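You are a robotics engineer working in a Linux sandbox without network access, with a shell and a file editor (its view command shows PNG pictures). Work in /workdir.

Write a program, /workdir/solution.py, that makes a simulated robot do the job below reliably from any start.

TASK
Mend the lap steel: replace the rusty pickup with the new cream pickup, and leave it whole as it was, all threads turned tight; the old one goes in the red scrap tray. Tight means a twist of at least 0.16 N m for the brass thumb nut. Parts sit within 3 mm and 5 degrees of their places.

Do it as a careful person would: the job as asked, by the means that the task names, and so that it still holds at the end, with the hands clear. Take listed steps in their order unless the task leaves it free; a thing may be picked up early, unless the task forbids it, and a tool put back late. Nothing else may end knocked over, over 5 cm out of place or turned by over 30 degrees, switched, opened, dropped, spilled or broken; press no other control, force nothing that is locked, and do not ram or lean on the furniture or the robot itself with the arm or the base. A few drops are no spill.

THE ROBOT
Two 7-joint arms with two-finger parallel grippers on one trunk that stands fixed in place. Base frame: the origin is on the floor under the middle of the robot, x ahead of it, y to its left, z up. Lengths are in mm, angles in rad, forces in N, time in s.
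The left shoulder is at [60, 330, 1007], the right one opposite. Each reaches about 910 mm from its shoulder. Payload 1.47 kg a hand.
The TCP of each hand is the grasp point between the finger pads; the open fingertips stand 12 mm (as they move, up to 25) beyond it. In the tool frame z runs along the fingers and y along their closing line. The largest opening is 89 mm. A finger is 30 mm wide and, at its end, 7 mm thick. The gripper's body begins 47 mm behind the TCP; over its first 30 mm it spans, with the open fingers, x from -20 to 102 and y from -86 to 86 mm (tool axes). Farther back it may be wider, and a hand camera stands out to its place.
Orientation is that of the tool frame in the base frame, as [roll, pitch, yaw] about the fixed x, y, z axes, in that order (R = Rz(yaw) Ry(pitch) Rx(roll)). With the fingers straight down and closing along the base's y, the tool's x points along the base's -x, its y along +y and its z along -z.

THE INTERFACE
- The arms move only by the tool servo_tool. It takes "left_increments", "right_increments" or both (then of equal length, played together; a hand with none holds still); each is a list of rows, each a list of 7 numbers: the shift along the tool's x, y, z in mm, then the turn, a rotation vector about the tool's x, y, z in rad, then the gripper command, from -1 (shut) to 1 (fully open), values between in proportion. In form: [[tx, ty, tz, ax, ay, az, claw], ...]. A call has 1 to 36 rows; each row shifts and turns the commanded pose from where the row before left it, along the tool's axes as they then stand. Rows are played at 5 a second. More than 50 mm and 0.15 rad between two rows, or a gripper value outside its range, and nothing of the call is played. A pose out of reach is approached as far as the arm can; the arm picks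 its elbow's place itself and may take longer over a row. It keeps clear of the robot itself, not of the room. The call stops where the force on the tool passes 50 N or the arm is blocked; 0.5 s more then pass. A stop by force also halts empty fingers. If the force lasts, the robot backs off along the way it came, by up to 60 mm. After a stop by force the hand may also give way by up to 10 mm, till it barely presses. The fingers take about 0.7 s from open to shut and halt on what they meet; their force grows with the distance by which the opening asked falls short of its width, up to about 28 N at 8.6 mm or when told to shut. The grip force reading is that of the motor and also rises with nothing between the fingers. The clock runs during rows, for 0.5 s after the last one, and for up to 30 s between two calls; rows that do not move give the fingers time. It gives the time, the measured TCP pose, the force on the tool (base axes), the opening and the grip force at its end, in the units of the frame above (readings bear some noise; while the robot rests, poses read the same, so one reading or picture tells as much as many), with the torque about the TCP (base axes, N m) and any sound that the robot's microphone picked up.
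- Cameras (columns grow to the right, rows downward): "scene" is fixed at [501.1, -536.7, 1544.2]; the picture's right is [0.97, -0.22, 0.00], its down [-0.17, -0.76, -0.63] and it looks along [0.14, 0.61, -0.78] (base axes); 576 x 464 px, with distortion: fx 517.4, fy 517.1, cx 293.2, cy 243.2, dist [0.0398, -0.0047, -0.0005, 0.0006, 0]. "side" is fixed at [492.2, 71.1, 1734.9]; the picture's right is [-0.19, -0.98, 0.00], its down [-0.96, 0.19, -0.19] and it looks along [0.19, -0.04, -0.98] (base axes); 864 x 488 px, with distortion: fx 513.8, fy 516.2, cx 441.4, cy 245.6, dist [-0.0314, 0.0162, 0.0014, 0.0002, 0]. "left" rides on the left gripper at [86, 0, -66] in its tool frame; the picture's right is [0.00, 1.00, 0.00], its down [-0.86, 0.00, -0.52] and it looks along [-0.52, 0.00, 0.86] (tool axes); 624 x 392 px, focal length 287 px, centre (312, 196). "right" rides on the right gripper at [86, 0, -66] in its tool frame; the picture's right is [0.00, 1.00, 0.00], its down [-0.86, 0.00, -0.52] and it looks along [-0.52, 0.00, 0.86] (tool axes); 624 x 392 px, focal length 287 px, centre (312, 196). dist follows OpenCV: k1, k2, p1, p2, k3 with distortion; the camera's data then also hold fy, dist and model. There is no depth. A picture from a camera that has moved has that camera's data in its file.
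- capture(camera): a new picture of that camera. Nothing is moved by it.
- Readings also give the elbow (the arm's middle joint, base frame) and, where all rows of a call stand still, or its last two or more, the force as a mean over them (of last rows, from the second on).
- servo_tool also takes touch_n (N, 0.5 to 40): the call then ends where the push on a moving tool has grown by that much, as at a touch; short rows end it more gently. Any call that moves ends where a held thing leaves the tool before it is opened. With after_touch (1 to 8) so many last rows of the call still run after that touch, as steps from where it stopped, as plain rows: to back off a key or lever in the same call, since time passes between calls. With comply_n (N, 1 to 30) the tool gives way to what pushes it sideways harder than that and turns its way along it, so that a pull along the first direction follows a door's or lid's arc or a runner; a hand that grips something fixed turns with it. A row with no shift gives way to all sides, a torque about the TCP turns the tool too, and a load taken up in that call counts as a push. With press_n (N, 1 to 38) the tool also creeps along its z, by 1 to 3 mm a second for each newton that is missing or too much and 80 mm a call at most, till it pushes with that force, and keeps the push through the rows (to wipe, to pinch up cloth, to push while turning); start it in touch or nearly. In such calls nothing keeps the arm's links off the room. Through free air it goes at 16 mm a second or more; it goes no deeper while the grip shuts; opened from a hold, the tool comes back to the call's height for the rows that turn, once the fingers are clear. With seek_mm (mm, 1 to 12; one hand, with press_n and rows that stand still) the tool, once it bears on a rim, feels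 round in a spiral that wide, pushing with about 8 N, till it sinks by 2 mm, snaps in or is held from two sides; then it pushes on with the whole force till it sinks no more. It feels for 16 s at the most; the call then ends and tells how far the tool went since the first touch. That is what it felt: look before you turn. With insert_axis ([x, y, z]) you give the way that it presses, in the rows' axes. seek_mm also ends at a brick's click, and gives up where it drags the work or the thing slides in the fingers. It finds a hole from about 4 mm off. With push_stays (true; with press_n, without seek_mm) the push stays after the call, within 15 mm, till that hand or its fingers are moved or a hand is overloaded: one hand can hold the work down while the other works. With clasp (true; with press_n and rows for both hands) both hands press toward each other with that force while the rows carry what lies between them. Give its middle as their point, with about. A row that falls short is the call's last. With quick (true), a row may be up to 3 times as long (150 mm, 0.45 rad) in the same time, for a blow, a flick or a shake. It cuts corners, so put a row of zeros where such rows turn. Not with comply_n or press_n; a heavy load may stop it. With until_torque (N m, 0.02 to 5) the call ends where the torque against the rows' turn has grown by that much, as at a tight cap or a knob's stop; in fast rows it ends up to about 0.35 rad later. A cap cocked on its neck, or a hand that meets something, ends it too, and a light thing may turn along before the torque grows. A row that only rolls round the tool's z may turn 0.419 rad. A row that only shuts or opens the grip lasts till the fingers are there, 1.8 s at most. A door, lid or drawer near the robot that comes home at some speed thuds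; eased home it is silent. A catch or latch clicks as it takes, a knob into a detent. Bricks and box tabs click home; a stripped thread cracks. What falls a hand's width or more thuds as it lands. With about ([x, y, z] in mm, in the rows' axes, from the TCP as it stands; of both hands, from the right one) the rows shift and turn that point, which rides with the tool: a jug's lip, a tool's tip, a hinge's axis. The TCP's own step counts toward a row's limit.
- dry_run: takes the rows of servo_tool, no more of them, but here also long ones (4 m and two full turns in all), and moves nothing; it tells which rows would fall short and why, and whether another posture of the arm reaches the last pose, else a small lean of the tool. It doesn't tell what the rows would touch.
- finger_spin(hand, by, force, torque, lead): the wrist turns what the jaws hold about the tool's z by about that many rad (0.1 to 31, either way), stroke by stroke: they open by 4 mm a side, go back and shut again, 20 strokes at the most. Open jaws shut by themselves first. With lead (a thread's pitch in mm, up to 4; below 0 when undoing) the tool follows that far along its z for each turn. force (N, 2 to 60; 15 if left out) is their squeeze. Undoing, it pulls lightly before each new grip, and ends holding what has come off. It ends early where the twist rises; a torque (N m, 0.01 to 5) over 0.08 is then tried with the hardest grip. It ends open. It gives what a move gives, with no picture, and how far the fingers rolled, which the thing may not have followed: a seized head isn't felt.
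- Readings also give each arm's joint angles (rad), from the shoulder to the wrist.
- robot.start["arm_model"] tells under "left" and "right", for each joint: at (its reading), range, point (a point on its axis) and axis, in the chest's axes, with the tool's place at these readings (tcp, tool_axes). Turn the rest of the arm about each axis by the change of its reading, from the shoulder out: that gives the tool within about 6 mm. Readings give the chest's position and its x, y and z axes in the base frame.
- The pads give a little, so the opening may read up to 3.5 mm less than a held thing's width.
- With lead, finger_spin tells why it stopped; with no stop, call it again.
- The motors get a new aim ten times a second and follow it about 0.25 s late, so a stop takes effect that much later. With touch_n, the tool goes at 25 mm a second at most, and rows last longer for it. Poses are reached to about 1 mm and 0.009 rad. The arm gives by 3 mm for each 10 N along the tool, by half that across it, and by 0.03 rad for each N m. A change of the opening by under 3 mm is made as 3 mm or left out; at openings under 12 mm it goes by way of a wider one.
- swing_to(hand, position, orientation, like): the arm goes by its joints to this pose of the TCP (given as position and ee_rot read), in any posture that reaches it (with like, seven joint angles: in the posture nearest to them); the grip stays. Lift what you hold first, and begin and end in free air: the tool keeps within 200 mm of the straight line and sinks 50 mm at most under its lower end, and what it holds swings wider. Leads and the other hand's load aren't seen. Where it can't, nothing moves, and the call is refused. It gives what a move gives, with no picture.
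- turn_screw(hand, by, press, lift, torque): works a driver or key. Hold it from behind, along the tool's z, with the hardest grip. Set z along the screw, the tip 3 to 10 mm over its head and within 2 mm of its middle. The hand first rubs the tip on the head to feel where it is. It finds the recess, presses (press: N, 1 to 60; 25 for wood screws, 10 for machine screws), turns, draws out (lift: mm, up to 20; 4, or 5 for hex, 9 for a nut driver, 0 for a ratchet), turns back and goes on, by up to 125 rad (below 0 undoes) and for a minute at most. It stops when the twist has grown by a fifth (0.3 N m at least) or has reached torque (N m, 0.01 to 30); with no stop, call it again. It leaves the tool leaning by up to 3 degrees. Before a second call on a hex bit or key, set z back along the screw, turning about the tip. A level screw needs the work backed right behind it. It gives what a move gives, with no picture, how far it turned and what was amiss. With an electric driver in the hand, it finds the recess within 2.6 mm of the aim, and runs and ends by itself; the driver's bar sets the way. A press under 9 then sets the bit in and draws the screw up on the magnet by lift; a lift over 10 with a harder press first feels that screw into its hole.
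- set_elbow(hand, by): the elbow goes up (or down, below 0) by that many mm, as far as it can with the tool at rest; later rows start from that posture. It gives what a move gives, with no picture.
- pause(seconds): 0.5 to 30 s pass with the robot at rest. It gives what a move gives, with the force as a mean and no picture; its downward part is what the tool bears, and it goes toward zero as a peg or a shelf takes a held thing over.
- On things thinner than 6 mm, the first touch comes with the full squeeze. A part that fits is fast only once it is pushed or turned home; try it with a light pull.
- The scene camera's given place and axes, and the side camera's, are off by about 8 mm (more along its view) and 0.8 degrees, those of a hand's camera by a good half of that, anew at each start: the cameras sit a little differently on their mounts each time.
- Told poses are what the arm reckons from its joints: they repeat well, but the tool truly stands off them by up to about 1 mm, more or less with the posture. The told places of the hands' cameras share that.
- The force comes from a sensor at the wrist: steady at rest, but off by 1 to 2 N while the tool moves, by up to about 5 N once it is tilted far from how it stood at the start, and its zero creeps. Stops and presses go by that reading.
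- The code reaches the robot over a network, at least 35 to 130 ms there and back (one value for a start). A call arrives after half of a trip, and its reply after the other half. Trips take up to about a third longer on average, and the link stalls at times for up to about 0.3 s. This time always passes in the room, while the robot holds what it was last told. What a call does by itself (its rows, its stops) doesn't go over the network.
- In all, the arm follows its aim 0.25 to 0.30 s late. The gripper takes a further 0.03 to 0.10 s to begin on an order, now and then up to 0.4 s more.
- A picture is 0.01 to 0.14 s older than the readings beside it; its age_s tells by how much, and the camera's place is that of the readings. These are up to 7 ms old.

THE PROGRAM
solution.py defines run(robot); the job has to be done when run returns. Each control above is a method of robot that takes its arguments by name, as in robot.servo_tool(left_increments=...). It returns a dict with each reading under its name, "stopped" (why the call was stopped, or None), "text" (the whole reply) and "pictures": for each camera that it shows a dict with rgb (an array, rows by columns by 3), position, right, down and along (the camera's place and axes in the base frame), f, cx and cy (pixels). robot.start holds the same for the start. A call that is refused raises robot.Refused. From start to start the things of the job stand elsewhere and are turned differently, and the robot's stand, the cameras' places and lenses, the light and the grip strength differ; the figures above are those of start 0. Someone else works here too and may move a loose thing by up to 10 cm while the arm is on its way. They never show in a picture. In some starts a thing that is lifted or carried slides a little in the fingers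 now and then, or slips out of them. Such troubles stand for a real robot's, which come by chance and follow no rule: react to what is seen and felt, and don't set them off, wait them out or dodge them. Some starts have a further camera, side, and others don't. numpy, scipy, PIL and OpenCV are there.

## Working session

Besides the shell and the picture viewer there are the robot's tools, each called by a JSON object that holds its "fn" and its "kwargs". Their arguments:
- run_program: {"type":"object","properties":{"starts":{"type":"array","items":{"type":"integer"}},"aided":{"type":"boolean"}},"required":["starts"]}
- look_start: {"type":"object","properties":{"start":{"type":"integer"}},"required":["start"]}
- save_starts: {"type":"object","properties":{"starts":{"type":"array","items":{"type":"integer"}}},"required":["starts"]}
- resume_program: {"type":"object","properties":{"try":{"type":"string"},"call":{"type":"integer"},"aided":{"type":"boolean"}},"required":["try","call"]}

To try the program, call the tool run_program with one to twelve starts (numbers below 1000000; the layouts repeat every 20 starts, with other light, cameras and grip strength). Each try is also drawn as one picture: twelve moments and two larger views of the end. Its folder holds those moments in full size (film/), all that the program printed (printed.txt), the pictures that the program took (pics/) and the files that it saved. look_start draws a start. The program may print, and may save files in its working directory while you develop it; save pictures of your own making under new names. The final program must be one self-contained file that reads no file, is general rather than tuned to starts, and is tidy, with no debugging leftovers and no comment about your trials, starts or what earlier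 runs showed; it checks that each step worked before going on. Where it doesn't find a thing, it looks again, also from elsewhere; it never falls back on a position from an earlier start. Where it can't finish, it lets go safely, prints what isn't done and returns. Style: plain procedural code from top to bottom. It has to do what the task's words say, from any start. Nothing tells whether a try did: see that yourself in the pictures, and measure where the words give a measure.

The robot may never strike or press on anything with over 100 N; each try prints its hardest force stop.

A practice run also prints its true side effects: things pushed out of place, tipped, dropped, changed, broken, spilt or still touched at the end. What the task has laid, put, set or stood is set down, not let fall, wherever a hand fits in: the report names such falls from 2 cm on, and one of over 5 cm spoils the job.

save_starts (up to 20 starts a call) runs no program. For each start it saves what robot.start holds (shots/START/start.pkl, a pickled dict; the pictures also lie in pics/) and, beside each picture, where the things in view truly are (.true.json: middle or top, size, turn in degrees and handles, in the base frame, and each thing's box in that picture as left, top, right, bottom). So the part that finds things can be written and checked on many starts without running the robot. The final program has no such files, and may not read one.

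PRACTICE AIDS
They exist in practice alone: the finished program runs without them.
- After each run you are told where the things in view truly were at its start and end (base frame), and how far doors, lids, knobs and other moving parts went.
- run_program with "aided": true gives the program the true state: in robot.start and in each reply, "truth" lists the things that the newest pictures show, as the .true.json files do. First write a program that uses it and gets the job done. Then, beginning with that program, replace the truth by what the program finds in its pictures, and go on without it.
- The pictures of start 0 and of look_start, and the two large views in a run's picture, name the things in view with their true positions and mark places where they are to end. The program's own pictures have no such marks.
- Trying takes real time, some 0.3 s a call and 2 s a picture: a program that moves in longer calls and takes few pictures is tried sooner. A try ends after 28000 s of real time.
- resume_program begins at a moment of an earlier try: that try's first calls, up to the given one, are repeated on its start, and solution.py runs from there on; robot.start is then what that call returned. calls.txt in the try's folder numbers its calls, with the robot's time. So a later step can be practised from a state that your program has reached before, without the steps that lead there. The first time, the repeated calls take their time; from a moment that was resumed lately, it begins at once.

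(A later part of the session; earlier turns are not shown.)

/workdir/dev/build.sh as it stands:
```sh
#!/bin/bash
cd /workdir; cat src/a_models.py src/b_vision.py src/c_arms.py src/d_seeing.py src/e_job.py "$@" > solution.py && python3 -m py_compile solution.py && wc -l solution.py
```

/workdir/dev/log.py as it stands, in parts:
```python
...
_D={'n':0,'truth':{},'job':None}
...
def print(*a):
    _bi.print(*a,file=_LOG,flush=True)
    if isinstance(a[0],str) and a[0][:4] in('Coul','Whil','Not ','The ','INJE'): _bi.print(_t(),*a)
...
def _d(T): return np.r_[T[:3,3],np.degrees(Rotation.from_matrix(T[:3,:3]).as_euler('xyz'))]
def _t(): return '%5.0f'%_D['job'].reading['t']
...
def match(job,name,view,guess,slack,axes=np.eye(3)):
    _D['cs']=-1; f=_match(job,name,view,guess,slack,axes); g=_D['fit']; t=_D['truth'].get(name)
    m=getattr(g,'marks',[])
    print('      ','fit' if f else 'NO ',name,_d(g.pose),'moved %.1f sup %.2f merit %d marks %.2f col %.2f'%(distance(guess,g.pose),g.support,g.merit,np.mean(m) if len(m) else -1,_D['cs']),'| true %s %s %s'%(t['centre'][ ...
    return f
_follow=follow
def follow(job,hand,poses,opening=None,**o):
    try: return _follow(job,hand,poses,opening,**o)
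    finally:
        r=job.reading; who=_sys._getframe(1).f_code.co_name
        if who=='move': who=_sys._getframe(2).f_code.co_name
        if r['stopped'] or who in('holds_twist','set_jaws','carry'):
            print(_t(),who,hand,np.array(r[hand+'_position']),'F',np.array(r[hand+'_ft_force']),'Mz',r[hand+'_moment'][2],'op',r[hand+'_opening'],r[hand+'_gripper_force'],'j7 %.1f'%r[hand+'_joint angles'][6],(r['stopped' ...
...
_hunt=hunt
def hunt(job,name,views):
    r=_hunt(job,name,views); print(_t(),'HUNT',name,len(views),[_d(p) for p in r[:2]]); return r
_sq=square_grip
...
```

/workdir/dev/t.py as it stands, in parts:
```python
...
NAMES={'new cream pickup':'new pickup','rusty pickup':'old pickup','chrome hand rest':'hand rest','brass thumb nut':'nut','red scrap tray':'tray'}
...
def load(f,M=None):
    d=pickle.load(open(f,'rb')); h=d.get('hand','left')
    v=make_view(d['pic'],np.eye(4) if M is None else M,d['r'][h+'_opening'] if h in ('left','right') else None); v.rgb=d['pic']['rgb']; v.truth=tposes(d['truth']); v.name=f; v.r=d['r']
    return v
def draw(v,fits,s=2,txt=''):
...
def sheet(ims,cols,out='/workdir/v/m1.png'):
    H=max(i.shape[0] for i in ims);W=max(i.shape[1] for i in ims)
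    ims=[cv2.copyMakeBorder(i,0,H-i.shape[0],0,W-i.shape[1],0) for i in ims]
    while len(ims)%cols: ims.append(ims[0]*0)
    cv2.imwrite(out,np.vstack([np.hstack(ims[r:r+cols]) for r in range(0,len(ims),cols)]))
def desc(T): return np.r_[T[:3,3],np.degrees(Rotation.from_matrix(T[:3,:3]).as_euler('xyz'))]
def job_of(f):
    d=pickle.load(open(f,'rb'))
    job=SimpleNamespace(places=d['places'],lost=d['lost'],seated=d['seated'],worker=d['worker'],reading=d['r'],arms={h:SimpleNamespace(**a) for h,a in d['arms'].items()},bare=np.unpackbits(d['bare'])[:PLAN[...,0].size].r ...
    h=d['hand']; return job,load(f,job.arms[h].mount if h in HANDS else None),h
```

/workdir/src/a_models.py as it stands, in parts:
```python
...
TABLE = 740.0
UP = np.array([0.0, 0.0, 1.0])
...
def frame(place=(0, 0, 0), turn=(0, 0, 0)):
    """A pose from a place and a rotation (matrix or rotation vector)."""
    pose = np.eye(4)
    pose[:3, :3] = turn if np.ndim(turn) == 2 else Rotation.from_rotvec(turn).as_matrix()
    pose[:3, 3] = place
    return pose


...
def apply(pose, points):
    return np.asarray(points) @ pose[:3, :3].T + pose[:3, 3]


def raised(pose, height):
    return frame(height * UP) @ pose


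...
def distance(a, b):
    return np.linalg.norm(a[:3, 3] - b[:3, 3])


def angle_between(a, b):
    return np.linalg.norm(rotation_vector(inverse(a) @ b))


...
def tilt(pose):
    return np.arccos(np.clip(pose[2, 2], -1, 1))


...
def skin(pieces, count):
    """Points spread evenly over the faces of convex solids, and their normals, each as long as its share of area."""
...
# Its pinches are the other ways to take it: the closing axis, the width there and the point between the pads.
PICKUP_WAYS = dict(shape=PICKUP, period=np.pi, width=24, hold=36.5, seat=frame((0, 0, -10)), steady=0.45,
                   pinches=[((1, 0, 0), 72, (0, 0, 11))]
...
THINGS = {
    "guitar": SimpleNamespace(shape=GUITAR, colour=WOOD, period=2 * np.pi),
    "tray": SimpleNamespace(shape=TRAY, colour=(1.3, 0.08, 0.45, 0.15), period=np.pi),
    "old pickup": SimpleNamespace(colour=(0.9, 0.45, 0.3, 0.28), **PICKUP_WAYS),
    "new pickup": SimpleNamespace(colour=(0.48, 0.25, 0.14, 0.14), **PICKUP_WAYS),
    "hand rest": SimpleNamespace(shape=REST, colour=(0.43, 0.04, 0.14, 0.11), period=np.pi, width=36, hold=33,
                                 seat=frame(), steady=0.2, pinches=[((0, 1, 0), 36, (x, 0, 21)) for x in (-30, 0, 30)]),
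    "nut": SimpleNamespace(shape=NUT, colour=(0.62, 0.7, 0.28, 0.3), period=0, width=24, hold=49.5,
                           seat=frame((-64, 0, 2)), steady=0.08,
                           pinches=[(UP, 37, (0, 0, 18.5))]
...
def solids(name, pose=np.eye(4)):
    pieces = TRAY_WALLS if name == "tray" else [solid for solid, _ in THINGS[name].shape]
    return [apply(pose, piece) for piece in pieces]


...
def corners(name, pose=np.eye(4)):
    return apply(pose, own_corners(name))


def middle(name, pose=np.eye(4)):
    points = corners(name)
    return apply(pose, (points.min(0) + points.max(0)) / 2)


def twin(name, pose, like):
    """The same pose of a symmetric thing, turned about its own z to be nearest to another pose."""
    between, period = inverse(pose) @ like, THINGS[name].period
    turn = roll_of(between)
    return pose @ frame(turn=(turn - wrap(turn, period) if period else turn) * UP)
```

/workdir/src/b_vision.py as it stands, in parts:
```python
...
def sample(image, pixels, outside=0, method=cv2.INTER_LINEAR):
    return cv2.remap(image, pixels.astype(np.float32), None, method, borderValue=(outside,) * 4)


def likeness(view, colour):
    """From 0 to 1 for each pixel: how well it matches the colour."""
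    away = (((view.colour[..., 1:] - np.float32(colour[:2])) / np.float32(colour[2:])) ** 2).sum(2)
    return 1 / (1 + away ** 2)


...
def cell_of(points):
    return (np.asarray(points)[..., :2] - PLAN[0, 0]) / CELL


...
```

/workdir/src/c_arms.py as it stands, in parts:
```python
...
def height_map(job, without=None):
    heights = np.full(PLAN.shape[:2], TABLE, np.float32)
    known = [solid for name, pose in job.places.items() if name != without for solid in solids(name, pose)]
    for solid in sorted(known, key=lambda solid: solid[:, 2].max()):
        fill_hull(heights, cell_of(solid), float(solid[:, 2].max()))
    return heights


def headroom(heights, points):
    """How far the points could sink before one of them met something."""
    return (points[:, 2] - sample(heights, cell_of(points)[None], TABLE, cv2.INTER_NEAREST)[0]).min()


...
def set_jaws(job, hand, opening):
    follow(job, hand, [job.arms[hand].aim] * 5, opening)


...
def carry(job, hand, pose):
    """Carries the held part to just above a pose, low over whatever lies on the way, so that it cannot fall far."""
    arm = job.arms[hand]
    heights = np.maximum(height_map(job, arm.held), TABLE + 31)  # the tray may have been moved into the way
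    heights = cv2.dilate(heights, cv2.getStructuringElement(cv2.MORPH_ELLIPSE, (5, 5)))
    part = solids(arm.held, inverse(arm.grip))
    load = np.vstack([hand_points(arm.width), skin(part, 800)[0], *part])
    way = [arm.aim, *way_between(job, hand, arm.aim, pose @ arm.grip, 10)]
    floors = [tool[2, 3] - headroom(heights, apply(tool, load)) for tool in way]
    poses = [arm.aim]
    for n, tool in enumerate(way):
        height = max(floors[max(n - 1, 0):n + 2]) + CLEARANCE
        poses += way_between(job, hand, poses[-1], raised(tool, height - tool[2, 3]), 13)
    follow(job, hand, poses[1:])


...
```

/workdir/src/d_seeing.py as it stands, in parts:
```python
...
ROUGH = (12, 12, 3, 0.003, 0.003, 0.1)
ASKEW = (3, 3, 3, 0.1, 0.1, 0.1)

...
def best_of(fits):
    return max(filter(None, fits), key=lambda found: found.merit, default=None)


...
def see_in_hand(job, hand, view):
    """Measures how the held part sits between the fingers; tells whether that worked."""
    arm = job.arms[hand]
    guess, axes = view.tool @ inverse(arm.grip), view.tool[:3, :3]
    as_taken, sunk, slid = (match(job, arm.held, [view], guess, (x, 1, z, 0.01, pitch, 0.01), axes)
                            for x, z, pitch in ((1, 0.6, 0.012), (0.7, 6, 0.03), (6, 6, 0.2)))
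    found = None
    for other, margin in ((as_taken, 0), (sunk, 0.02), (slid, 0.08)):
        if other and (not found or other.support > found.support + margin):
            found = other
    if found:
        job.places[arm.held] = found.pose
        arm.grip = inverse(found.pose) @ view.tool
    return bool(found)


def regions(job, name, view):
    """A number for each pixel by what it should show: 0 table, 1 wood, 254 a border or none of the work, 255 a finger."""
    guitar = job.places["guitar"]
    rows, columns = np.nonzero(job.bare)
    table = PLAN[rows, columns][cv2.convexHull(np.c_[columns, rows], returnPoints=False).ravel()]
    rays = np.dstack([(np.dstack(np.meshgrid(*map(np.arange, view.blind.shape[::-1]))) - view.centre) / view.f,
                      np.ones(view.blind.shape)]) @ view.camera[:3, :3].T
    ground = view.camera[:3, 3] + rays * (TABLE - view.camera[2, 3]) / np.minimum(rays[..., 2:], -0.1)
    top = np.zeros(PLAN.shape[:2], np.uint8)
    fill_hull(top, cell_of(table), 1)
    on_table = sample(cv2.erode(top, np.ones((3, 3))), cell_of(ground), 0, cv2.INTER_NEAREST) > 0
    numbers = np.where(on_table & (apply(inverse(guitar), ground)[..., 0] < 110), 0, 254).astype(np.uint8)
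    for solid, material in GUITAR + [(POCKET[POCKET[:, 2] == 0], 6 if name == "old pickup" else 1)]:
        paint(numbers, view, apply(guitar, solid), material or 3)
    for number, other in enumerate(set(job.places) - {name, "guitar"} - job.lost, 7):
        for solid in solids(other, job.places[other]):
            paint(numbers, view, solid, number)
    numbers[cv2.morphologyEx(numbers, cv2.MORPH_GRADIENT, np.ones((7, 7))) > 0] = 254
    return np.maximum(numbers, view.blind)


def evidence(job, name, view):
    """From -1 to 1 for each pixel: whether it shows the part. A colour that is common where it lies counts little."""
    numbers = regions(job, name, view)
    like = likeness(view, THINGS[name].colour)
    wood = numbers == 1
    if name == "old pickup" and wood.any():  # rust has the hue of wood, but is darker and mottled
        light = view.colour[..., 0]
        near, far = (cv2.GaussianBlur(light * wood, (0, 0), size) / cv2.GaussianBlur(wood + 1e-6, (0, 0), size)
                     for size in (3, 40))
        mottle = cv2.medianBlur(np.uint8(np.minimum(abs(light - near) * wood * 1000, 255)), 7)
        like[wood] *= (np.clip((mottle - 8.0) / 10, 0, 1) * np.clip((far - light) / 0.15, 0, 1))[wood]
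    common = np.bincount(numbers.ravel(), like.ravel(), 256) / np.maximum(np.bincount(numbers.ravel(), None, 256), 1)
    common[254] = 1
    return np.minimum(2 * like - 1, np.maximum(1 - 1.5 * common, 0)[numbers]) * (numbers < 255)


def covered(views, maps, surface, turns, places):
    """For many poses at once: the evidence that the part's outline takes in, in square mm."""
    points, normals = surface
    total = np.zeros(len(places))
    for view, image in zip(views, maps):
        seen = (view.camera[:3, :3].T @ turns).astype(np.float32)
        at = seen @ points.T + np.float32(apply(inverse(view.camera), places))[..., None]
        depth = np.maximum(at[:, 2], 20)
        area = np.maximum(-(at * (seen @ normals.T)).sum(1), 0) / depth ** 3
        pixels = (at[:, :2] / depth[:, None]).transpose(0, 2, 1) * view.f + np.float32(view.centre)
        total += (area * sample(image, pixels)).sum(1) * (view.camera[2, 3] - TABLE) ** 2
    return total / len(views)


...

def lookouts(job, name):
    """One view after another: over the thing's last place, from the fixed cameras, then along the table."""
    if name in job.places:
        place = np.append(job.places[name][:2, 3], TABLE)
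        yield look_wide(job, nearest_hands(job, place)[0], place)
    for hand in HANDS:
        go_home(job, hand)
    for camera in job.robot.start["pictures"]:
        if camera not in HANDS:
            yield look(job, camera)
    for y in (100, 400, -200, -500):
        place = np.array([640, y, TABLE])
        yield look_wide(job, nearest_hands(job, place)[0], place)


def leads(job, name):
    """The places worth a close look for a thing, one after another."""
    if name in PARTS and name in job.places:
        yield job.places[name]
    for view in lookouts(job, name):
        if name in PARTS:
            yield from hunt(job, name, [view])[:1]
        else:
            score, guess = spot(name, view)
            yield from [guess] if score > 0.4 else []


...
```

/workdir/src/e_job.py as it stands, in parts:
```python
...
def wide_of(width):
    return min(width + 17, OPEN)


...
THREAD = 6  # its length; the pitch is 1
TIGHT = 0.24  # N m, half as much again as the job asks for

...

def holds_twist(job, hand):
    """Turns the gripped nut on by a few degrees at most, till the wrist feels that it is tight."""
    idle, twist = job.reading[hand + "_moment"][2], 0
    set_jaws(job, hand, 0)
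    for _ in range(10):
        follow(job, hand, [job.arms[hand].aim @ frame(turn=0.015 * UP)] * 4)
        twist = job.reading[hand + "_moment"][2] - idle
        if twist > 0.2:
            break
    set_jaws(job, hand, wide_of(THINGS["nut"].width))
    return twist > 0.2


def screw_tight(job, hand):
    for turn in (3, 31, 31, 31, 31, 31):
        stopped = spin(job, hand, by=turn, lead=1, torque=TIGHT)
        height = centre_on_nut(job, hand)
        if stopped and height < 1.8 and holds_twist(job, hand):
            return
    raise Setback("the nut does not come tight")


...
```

```bash
cd /workdir; cut -c1-200 runs/021_start13/printed.txt | awk '/STEP screw/{f=1} /SPIN/{f=0} f' | grep -v -E "fit guitar|SQUARE|set_jaws" | head -90; grep -H "LOWER" runs/021*/printed.txt | sed 's/runs.021_//; s/.printed.txt: *[0-9]* LOWER//' | grep -E "new pickup" | tr '\n' ';'
```

```text
  381 STEP screw the nut tight
  385 LOOK 28 left approach
       fit nut [589.1 367.4 739.3  -0.2   0.5   4.1] moved 0.5 sup 0.95 merit 59 marks -1.00 col 0.78 | true [590.0, 368.0, 740.0] -81.0 0
  394 carry left [620.2 341.8 829.1] F [ 0.5  0.5 -0.1] Mz 0.0 op 0.0 18.4 j7 -0.0 stopped in row 8 (left hand): the held thing left the tool; the commanded pose is now the measured one 
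Could not yet screw the nut tight: the nut slipped from the fingers.
  401 LOOK 29 left look_at
  404 LOOK 30 left look_at
  408 LOOK 31 left look_at
  408 HUNT nut 3 [array([ 627.1,  351.7,  746.3,   77.2,  -14.7, -108. ]), array([605.2, 364.6, 767.1, 172.8,  -0.7, -66.7])]
       fit nut [ 627.2  349.1  748.    77.6  -15.  -114. ] moved 3.1 sup 0.84 merit 117 marks -1.00 col 0.59 | true [610.0, 358.0, 732.0] -107.0 84
       NO  nut [602.6 362.  764.8 171.4  -2.7 -66.6] moved 4.4 sup 0.38 merit -28 marks -1.00 col -1.00 | true [610.0, 358.0, 732.0] -107.0 84
       fit nut [ 628.1  348.9  751.4   88.5   12.3 -116.8] moved 6.2 sup 0.79 merit 99 marks -1.00 col 0.55 | true [610.0, 358.0, 732.0] -107.0 84
       NO  nut [597.3 364.2 732.2   4.3 -17.7 116. ] moved 4.4 sup 0.43 merit -19 marks -1.00 col -1.00 | true [610.0, 358.0, 732.0] -107.0 84
       NO  nut [602.6 361.  764.6 175.8 -11.  144.5] moved 4.6 sup 0.34 merit -38 marks -1.00 col -1.00 | true [610.0, 358.0, 732.0] -107.0 84
       NO  nut [597.1 362.9 732.1 -33.   33.9 -52.6] moved 5.0 sup 0.42 merit -23 marks -1.00 col -1.00 | true [610.0, 358.0, 732.0] -107.0 84
       NO  nut [669.6 298.2 778.9   1.7  -1.1  -0.2] moved 5.6 sup 0.19 merit -104 marks -1.00 col -1.00 | true [610.0, 358.0, 732.0] -107.0 84
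       NO  nut [616.5 346.5 735.2   6.8  -4.2   1.1] moved 7.7 sup 0.26 merit -60 marks -1.00 col -1.00 | true [610.0, 358.0, 732.0] -107.0 84
       NO  nut [ 623.4  363.7  768.7  171.2    1.9 -110.8] moved 8.2 sup 0.23 merit -67 marks -1.00 col -1.00 | true [610.0, 358.0, 732.0] -107.0 84
       NO  nut [ 592.9  363.   756.5 -103.5  -13.9 -104.3] moved 2.9 sup 0.49 merit -4 marks -1.00 col -1.00 | true [610.0, 358.0, 732.0] -107.0 84
       NO  nut [ 612.3  359.8  731.7  -14.2  -15.7 -107.6] moved 8.8 sup 0.33 merit -45 marks -1.00 col -1.00 | true [610.0, 358.0, 732.0] -107.0 84
  408 ANYGRIP nut [ 627.2  349.1  748.    77.6  -15.  -114. ] left [600.8 364.1 772.2 176.    0.  -26.4] 24 0.3s
  414 LOOK 32 left approach
       fit nut [ 627.6  349.3  748.    77.6  -15.  -113.4] moved 0.5 sup 0.71 merit 40 marks -1.00 col 0.67 | true [610.0, 358.0, 732.0] -107.0 84
       NO  nut [613.4 356.2 738.7   0.   -0.    0.2] moved 6.7 sup 0.31 merit -29 marks -1.00 col -1.00 | true [610.0, 358.0, 732.0] -107.0 84
  425 carry left [589.  352.7 810.6] F [ 0.2 -0.1 -0.4] Mz 0.0 op 23.6 27.8 j7 1.6  
  425 LOOK 33 left put_on_table
       fit nut [586.4 386.4 791.8  90.2 -11.4   3.5] moved 1.4 sup 0.64 merit 24 marks -1.00 col 0.69 | true [588.0, 369.0, 774.0] -3.0 95
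       fit nut [586.5 386.  792.4  93.6 -11.3   2.9] moved 1.4 sup 0.81 merit 51 marks -1.00 col 0.69 | true [588.0, 369.0, 774.0] -3.0 95
       fit nut [586.5 385.7 792.   94.7 -11.3   2.5] moved 1.8 sup 0.88 merit 65 marks -1.00 col 0.69 | true [588.0, 369.0, 774.0] -3.0 95
  432 lower left [588.5 355.8 771.5] F [0.2 0.3 0.5] Mz -0.01 op 23.6 28.1 j7 1.5 stopped in row 12 (left hand): the force on the tool changed 
  432 LOWER nut gap -0.8 aside [0.5 0.1]
  435 LOOK 34 left release
       NO  nut [584.5 389.6 750.8  89.4 -11.3   4.7] moved 2.7 sup 0.59 merit 16 marks -1.00 col -1.00 | true [587.0, 372.0, 732.0] 13.0 84
       NO  nut [586.1 370.5 736.7  -0.    0.   -0.4] moved 5.6 sup 0.41 merit -13 marks -1.00 col -1.00 | true [587.0, 372.0, 732.0] 13.0 84
  438 LOOK 35 left look_at
  443 LOOK 36 left look_at
  447 LOOK 37 left look_at
  447 HUNT nut 3 [array([ 590.8,  370.6,  777.4, -177.3,   11.7,   92.5]), array([589. , 367.2, 770.2, 177.7,   6. ,  58.1])]
       NO  nut [ 588.5  371.9  779.5 -178.1   22.7   90.9] moved 3.4 sup 0.49 merit -3 marks -1.00 col -1.00 | true [587.0, 372.0, 732.0] 13.0 84
       NO  nut [ 591.4  370.3  775.7 -179.9   15.8   59. ] moved 6.7 sup 0.31 merit -59 marks -1.00 col -1.00 | true [587.0, 372.0, 732.0] 13.0 84
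       NO  nut [ 582.7  384.8  741.6  -57.8   16.3 -158.6] moved 5.3 sup 0.46 merit -17 marks -1.00 col -1.00 | true [587.0, 372.0, 732.0] 13.0 84
       NO  nut [587.4 384.1 767.4 167.   50.8  74. ] moved 2.2 sup 0.46 merit -16 marks -1.00 col -1.00 | true [587.0, 372.0, 732.0] 13.0 84
       fit nut [ 585.5  389.9  748.4  -70.2   63.  -157.9] moved 3.9 sup 0.78 merit 114 marks -1.00 col 0.76 | true [587.0, 372.0, 732.0] 13.0 84
       NO  nut [ 585.7  361.1  765.1 -170.9   -5.3    6.6] moved 5.0 sup 0.40 merit -29 marks -1.00 col -1.00 | true [587.0, 372.0, 732.0] 13.0 84
       NO  nut [666.6 297.  783.8  -3.5  -4.8   1.1] moved 4.7 sup 0.21 merit -44 marks -1.00 col -1.00 | true [587.0, 372.0, 732.0] 13.0 84
       fit nut [585.6 390.  749.3  83.1  -9.2   5.2] moved 3.5 sup 0.77 merit 112 marks -1.00 col 0.77 | true [587.0, 372.0, 732.0] 13.0 84
       NO  nut [614.7 360.9 758.9 -86.1  12.   95. ] moved 9.0 sup 0.17 merit -145 marks -1.00 col -1.00 | true [587.0, 372.0, 732.0] 13.0 84
       NO  nut [582.2 362.3 732.1  11.    6.7  93.2] moved 11.6 sup 0.31 merit -59 marks -1.00 col -1.00 | true [587.0, 372.0, 732.0] 13.0 84
       NO  nut [578.1 360.1 764.7 103.3  11.8  91.1] moved 10.1 sup 0.26 merit -104 marks -1.00 col -1.00 | true [587.0, 372.0, 732.0] 13.0 84
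  447 ANYGRIP nut [ 585.5  389.9  748.4  -70.2   63.  -157.9] left [589.1 354.1 770.2 176.8  17.2 -87.1] 24 0.3s
  453 LOOK 38 left approach
       fit nut [ 585.6  389.6  748.6  -70.2   63.  -158.6] moved 0.3 sup 1.00 merit 65 marks -1.00 col 0.81 | true [587.0, 372.0, 732.0] 13.0 84
  463 carry left [585.5 403.2 822. ] F [-0.1  0.3 -0.5] Mz 0.0 op 23.6 27.5 j7 -2.5  
  463 LOOK 39 left put_on_table
       fit nut [ 587.   386.   783.4    0.1   -0.4 -106.4] moved 0.8 sup 0.88 merit 33 marks -1.00 col 0.42 | true [587.0, 388.0, 782.0] 65.0 2
       fit nut [ 587.   386.2  784.1    0.4   -0.8 -106.4] moved 0.7 sup 0.90 merit 34 marks -1.00 col 0.42 | true [587.0, 388.0, 782.0] 65.0 2
       fit nut [ 587.2  385.6  781.3   -0.4    0.6 -106.4] moved 2.7 sup 0.98 merit 41 marks -1.00 col 0.42 | true [587.0, 388.0, 782.0] 65.0 2
  469 lower left [585.6 401.1 780.2] F [-0.2  0.2  0.4] Mz 0.05 op 23.6 27.9 j7 -2.5 stopped in row 11 (left hand): the force on the tool changed 
  469 LOWER nut gap 1.2 aside [ 0.1 -0.9]
  473 LOOK 40 left release
       fit nut [ 587.2  385.4  740.9    0.     0.2 -106.1] moved 0.9 sup 0.98 merit 62 marks -1.00 col 0.74 | true [587.0, 387.0, 740.0] 65.0 0
  480 LOOK 41 left approach
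       fit nut [587.6 386.4 740.5   0.1  -0.1   6.1] moved 1.1 sup 0.92 merit 55 marks -1.00 col 0.77 | true [587.0, 387.0, 740.0] 65.0 0
  490 carry left [671.4 298.6 864.8] F [-0.2  0.  -0.2] Mz 0.0 op 23.6 27.8 j7 -0.1  
  490 LOOK 42 left put_into
       fit nut [671.  298.  816.   -0.2   0.2  -2.8] moved 0.9 sup 0.88 merit 45 marks -1.00 col 0.82 | true [671.0, 299.0, 815.0] 56.0 0
       fit nut [671.2 298.  816.1  -0.2   0.2  -2.8] moved 0.7 sup 0.85 merit 42 marks -1.00 col 0.82 | true [671.0, 299.0, 815.0] 56.0 0
       fit nut [670.1 298.1 815.1  -0.3   0.4  -2.8] moved 2.0 sup 0.91 merit 46 marks -1.00 col 0.83 | true [671.0, 299.0, 815.0] 56.0 0
  496 lower left [671.7 299.2 839.9] F [-1.8  0.4  0.6] Mz -0.01 op 23.6 27.6 j7 -0.1 stopped in row 10 (left hand): the force on the tool changed 
  496 LOWER nut gap 0.3 aside [0.1 0.2]
start1 new pickup gap -0.1 aside [ 1.  -0.1];start10 new pickup gap -0.2 aside [ 0.2 -0.5];start11 new pickup gap 0.5 aside [ 0.7 -0. ];start13 new pickup gap 1.1 aside [ 0.8 -0.1];start3 new pickup gap -0.2 aside [0.4 0.3];start5 new pickup gap -0.6 aside [ 0.  -0.2];start8 new pickup gap -0.1 aside [ 0.7 -0.1];start9 new pickup gap -0.5 aside [ 0.9 -0. ];
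```

```bash
cd /workdir; cat > dev/ed.py <<'E'
def sub(p,a,b):
    s=open(p).read(); assert s.count(a)==1,(p,a,s.count(a)); open(p,'w').write(s.replace(a,b))
def between(p,a,b,new):
    s=open(p).read(); i=s.index(a); j=s.index(b,i); open(p,'w').write(s[:i]+new+s[j:])
A,B,C,D,E=('/workdir/src/%s.py'%n for n in('a_models','b_vision','c_arms','d_seeing','e_job'))
E
python3 - <<'E'
exec(open('dev/ed.py').read())
between(D,"    as_taken, sunk, slid =","    if found:\n        job.places[arm.held]",'''    sunk = match(job, arm.held, [view], guess, (0.7, 1, 4, 0.01, 0.02, 0.01), axes)
    slid = match(job, arm.held, [view], guess, (6, 1, 6, 0.015, 0.2, 0.015), axes)
    found = sunk if sunk and (not slid or sunk.support > slid.support - 0.08) else slid
''')
between(D,"def evidence(","def covered(",'''def evidence(job, name, view):
    """From -1 to 1 for each pixel: whether it looks more like the part than like what should be there."""
    numbers = regions(job, name, view)
    like = likeness(view, THINGS[name].colour)
    signs = np.minimum(2 * like - 1, 0) * (numbers == 254)
    for number in np.unique(numbers[numbers < 254]):
        inside = numbers == number
        signs[inside] = (like - likeness(view, (*np.median(view.colour[inside], axis=0)[1:], 0.22, 0.22)))[inside]
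    wood = numbers == 1
    if name == "old pickup":  # rust has the hue of wood, but is darker and mottled
        light = view.colour[..., 0]
        near, far = (cv2.GaussianBlur(light * wood, (0, 0), size) / cv2.GaussianBlur(wood + 1e-6, (0, 0), size)
                     for size in (3, 40))
        mottle = cv2.medianBlur(np.uint8(np.minimum(abs(light - near) * wood * 1000, 255)), 7)
        signs[wood] = (2 * like * np.clip((mottle - 8.0) / 10, 0, 1) * np.clip((far - light) / 0.15, 0, 1) - 1)[wood]
    return np.float32(signs)


''')
between(D,"def hunt(","def lookouts(",'''def scatter(views, maps, count, dice):
    """Random points above the table that lie on the evidence in one of the views."""
    odds = np.array([np.maximum(cv2.blur(image, (7, 7)), 0) ** 2 for image in maps], float) + 1e-12
    which, rows, columns = np.unravel_index(dice.choice(odds.size, count, p=odds.ravel() / odds.sum()), odds.shape)
    cameras = np.array([view.camera for view in views])[which]
    rays = np.c_[(np.c_[columns, rows] - views[0].centre) / views[0].f, np.ones(count)]
    rays = (cameras[:, :3, :3] @ rays[..., None])[..., 0]
    return cameras[:, :3, 3] + rays * (dice.uniform(TABLE, TABLE + 70, (count, 1)) - cameras[:, 2:3, 3]) / rays[:, 2:]


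def hunt(job, name, views, maps, lie=None):
    """The likeliest poses of a part: random ones, each then improved by trials.

    With a lie, the part rests flat, rolled by that angle about its x; without one it may lean anyhow.
    """
    dice, count = np.random.default_rng(0), 12000
    centre, heights = middle(name), height_map(job, name)
    surface = np.float32(skin([solid - centre for solid in solids(name)], 240))
    rolled = frame(turn=(lie or 0, 0, 0)) @ frame(-centre)
    freedom = np.array([6, 6, 6, 0.25, 0.25, 0.25] if lie is None else [6, 6, 0, 0, 0, 0.25])
    turns = Rotation.from_rotvec(dice.uniform(-np.pi, np.pi, (count, 1)) * UP) * Rotation.from_rotvec(
        dice.normal(size=(count, 3)) * dice.choice((0.5, 2), (count, 1)) if lie is None else (lie, 0, 0))
    places = scatter(views, maps, count, dice) - turns.apply(dice.choice(surface[0], count)) / 2
    for number, spread in enumerate(np.geomspace(1, 0.1, 24)):
        if lie is not None:
            places[:, 2] = sample(heights, cell_of(places)[None], TABLE, cv2.INTER_NEAREST)[0] - corners(name, rolled)[:, 2].min()
        scores = covered(views, maps, surface, turns.as_matrix(), places)
        winners = np.arange(0, len(scores), 8) + scores.reshape(-1, 8).argmax(1)
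        winners = winners[np.argsort(-scores[winners])[:300 - 10 * number]]
        best = [frame(places[n], turns[n].as_matrix()) @ frame(-centre) for n in winners[:70] if scores[n] > 40]
        jumps = dice.normal(size=(8 * len(winners), 6)) * spread * freedom
        jumps[::8] = 0
        turns = Rotation.from_rotvec(jumps[:, 3:]) * turns[winners.repeat(8)]
        places = np.clip(places[winners.repeat(8)] + jumps[:, :3], (-2000, -2000, TABLE + 8), (2000, 2000, TABLE + 85))
    poses = []
    for pose in best:
        if all(distance(pose, other) > 8 or angle_between(twin(name, pose, other), other) > 0.3 for other in poses):
            poses.append(pose)
    return poses


def pin_down(job, name, views):
    """The pose of a part, however it lies, from close views; None if it does not show there."""
    maps, side = [evidence(job, name, view) for view in views], THINGS[name].side
    flat = [pose for lie in (0, side, -side, np.pi) for pose in hunt(job, name, views, maps, lie)[:2]]
    askew = hunt(job, name, views, maps)[:5] + [job.places["guitar"] @ THINGS[name].seat]
    # An outline hardly tells which side is up.
    askew += [askew[0] @ frame(middle(name), (n * np.pi / 2, 0, 0)) @ frame(-middle(name)) for n in (1, 2, 3)]
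    if name in job.places:  # it may have fallen straight down
        last = job.places[name]
        askew.append(raised(last, -headroom(height_map(job, name), corners(name, last))))
    flat = best_of(match(job, name, views, guess, FLAT) for guess in flat)
    askew = best_of(match(job, name, views, guess, ASKEW) for guess in askew)
    found = flat if flat and (not askew or flat.merit > 0.9 * askew.merit) else askew
    return found and found.pose


''')
sub(D,"ASKEW = (","FLAT = (3, 3, 2, 0.01, 0.01, 0.1)\nASKEW = (")
sub(D,"yield from hunt(job, name, [view])[:1]","yield from hunt(job, name, [view], [evidence(job, name, view)])[:1]")
sub(A,"seat=frame((0, 0, -10)), steady=0.45,","seat=frame((0, 0, -10)), steady=0.45, side=np.pi / 2,")
sub(A,"seat=frame(), steady=0.2, pinches=","seat=frame(), steady=0.2, side=np.pi / 2,\n                                 pinches=")
sub(A,"steady=0.08,","steady=0.08, side=1.47,")
sub(C,"cv2.getStructuringElement(cv2.MORPH_ELLIPSE, (5, 5))","np.ones((3, 3))")
between(E,"def holds_twist(","def screw_tight(",'''def holds_twist(job, hand):
    """Turns the gripped nut on by a few degrees at most, till the wrist at rest feels the twist that is asked for."""
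    idle, twist = job.reading[hand + "_moment"][2], 0
    set_jaws(job, hand, 0)
    for _ in range(7):
        follow(job, hand, [job.arms[hand].aim @ frame(turn=0.02 * UP)] * 4)
        twist = job.reading[hand + "_moment"][2] - idle
        if twist > 1.1 * TIGHT:
            break
    set_jaws(job, hand, wide_of(THINGS["nut"].width))
    return twist > 1.1 * TIGHT


''')
sub(E,"TIGHT = 0.24  # N m, half as much again as the job asks for","TIGHT = 0.16  # N m")
sub(E,"torque=TIGHT)","torque=1.5 * TIGHT)")
sub('dev/log.py','''def hunt(job,name,views):
    r=_hunt(job,name,views); print(_t(),'HUNT',name,len(views),[_d(p) for p in r[:2]]); return r''','''def hunt(job,name,views,maps,lie=None):
    r=_hunt(job,name,views,maps,lie); print(_t(),'HUNT',name,len(views),lie,*[_d(p) for p in r[:2]]); return r
_pin=pin_down
def pin_down(job,name,views):
    r=_pin(job,name,views); t=_D['truth'].get(name); print(_t(),'PINNED',name,r is not None and (middle(name,r),np.degrees(tilt(r)).round()),t and (t['centre'],t['tilt'])); return r''')
E
cat > dev/t4.py <<'E'
exec(open('/workdir/dev/t.py').read())
def case(name,run,ids,ims):
    V=[]
    for i in ids:
        job,v,h=job_of(f'/workdir/runs/{run}/p{i:03}.pkl'); V.append(v)
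    job.lost.add(name)
    t=time.time(); P=pin_down(job,name,V); t=time.time()-t
    tr=[x for v in V for x in pickle.load(open(v.name,'rb'))['truth'] or [] if NAMES.get(x['name'])==name]
    print(name,run,ids,'%.1fs'%t,'true',tr and (tr[-1]['centre'],tr[-1]['yaw'],tr[-1]['tilt']),P is not None and (middle(name,P),desc(P)[3:],np.degrees(tilt(P)).round()))
    for v in V[:2]:
        e=evidence(job,name,v); ims+=[draw(v,[(name,SimpleNamespace(pose=P))] if P is not None else [],1),cv2.cvtColor(np.uint8((e+1)*127),cv2.COLOR_GRAY2BGR)]
if __name__=='__main__':
    ims=[]
    for c in (('nut','021_start13',(29,30,31)),('nut','021_start13',(35,36,37)),('nut','020_start3',(36,37,38)),('nut','020_start3',(42,43,44)),('old pickup','017_start6',(41,19)),('hand rest','017_start3',(16,15))): case(*c,ims)
    sheet([cv2.resize(i,None,fx=.6,fy=.6) for i in ims],4)
E
python3 dev/t4.py
```

```text
nut 021_start13 (29, 30, 31) 6.8s true ([610.0, 358.0, 751.0], -107.0, 84) (array([611.15, 357.3 , 751.75]), array([-83.98,   0.01,  63.25]), np.float64(84.0))
nut 021_start13 (35, 36, 37) 6.2s true ([587.0, 372.0, 751.0], 13.0, 84) (array([586.89, 371.6 , 751.33]), array([83.95, -0.03,  4.02]), np.float64(84.0))
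nut 020_start3 (36, 37, 38) 7.1s true ([574.0, 190.0, 759.0], 155.0, 180) (array([573.25, 190.2 , 760.17]), array([-179.89,    0.01,  -87.62]), np.float64(180.0))
nut 020_start3 (42, 43, 44) 6.9s true ([559.0, 252.0, 751.0], -96.0, 84) (array([558.5 , 252.84, 751.03]), array([-79.26,  17.42, -95.01]), np.float64(80.0))
old pickup 017_start6 (41, 19) 4.9s true ([639.0, 145.0, 776.0], -75.0, 60) (array([637.27, 146.1 , 771.24]), array([175.59, -58.38,  17.64]), np.float64(122.0))
hand rest 017_start3 (16, 15) 5.6s true ([735.0, 200.0, 794.0], -90.0, 0) (array([733.95, 200.29, 795.02]), array([-0.17, -0.76, -0.29]), np.float64(1.0))
```

View /workdir/v/m1.png

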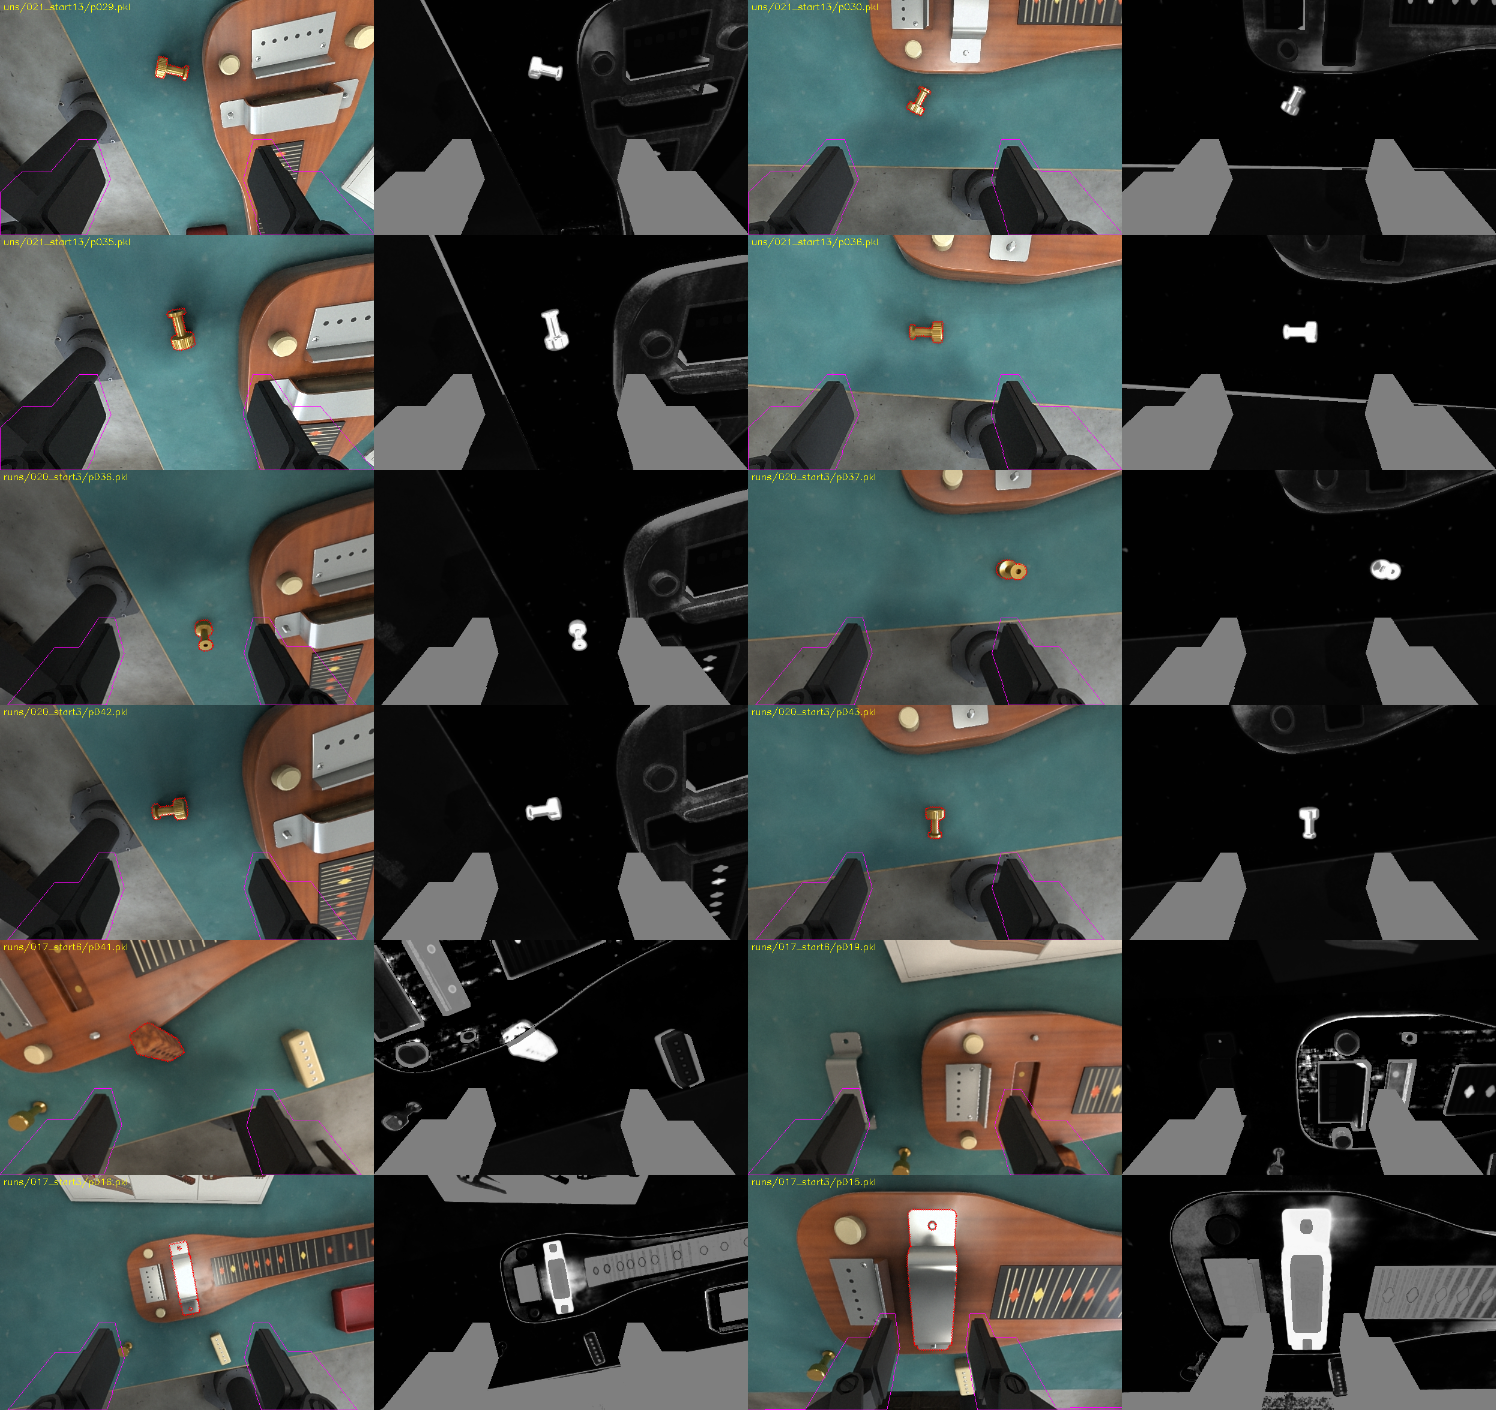

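```bash
cd /workdir; cat > dev/inject.py <<'E'

# ======== DEV: deliberate drops ========
_I={'left':4,'rng':None}
_follow2=follow
def follow(job,hand,poses,opening=None,**o):
    who=_sys._getframe(1).f_code.co_name; arm=job.arms[hand]
    if _I['rng'] is None: _I['rng']=np.random.default_rng(int(job.robot.start['pictures']['scene']['rgb'].sum())+globals().get('_SEED',0))
    rng=_I['rng']
    if who=='carry' and arm.held and _I['left'] and rng.random()<globals().get('_P',{}).get(arm.held,0.3):
        _I['left']-=1; k=int(rng.integers(1,len(poses)+1)); name=arm.held
        _follow2(job,hand,poses[:k])
        print('INJECT',name,_d(job.places[name]))
        nxt=poses[k:k+2] or poses[-1:]
        return _follow2(job,hand,nxt+nxt[-1:]*3,wide_of(arm.width))
    try: return _follow(job,hand,poses,opening,**o)
    finally:
        r=job.reading
        if who=='move': who=_sys._getframe(2).f_code.co_name
        if r['stopped'] or who in('holds_twist','set_jaws','carry'):
            print(_t(),who,hand,np.array(r[hand+'_position']),'F',np.array(r[hand+'_ft_force']),'M',r[hand+'_moment'],'op',r[hand+'_opening'],r[hand+'_gripper_force'],'j',r[hand+'_joint angles'][4:],(r['stopped'] or '')[:60 if 'touch_n' in o and 'as was asked' in (r['stopped'] or '') else 300])
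TRIES=7
E
dev/build.sh dev/log.py dev/inject.py
```

```text
1504 solution.py
```

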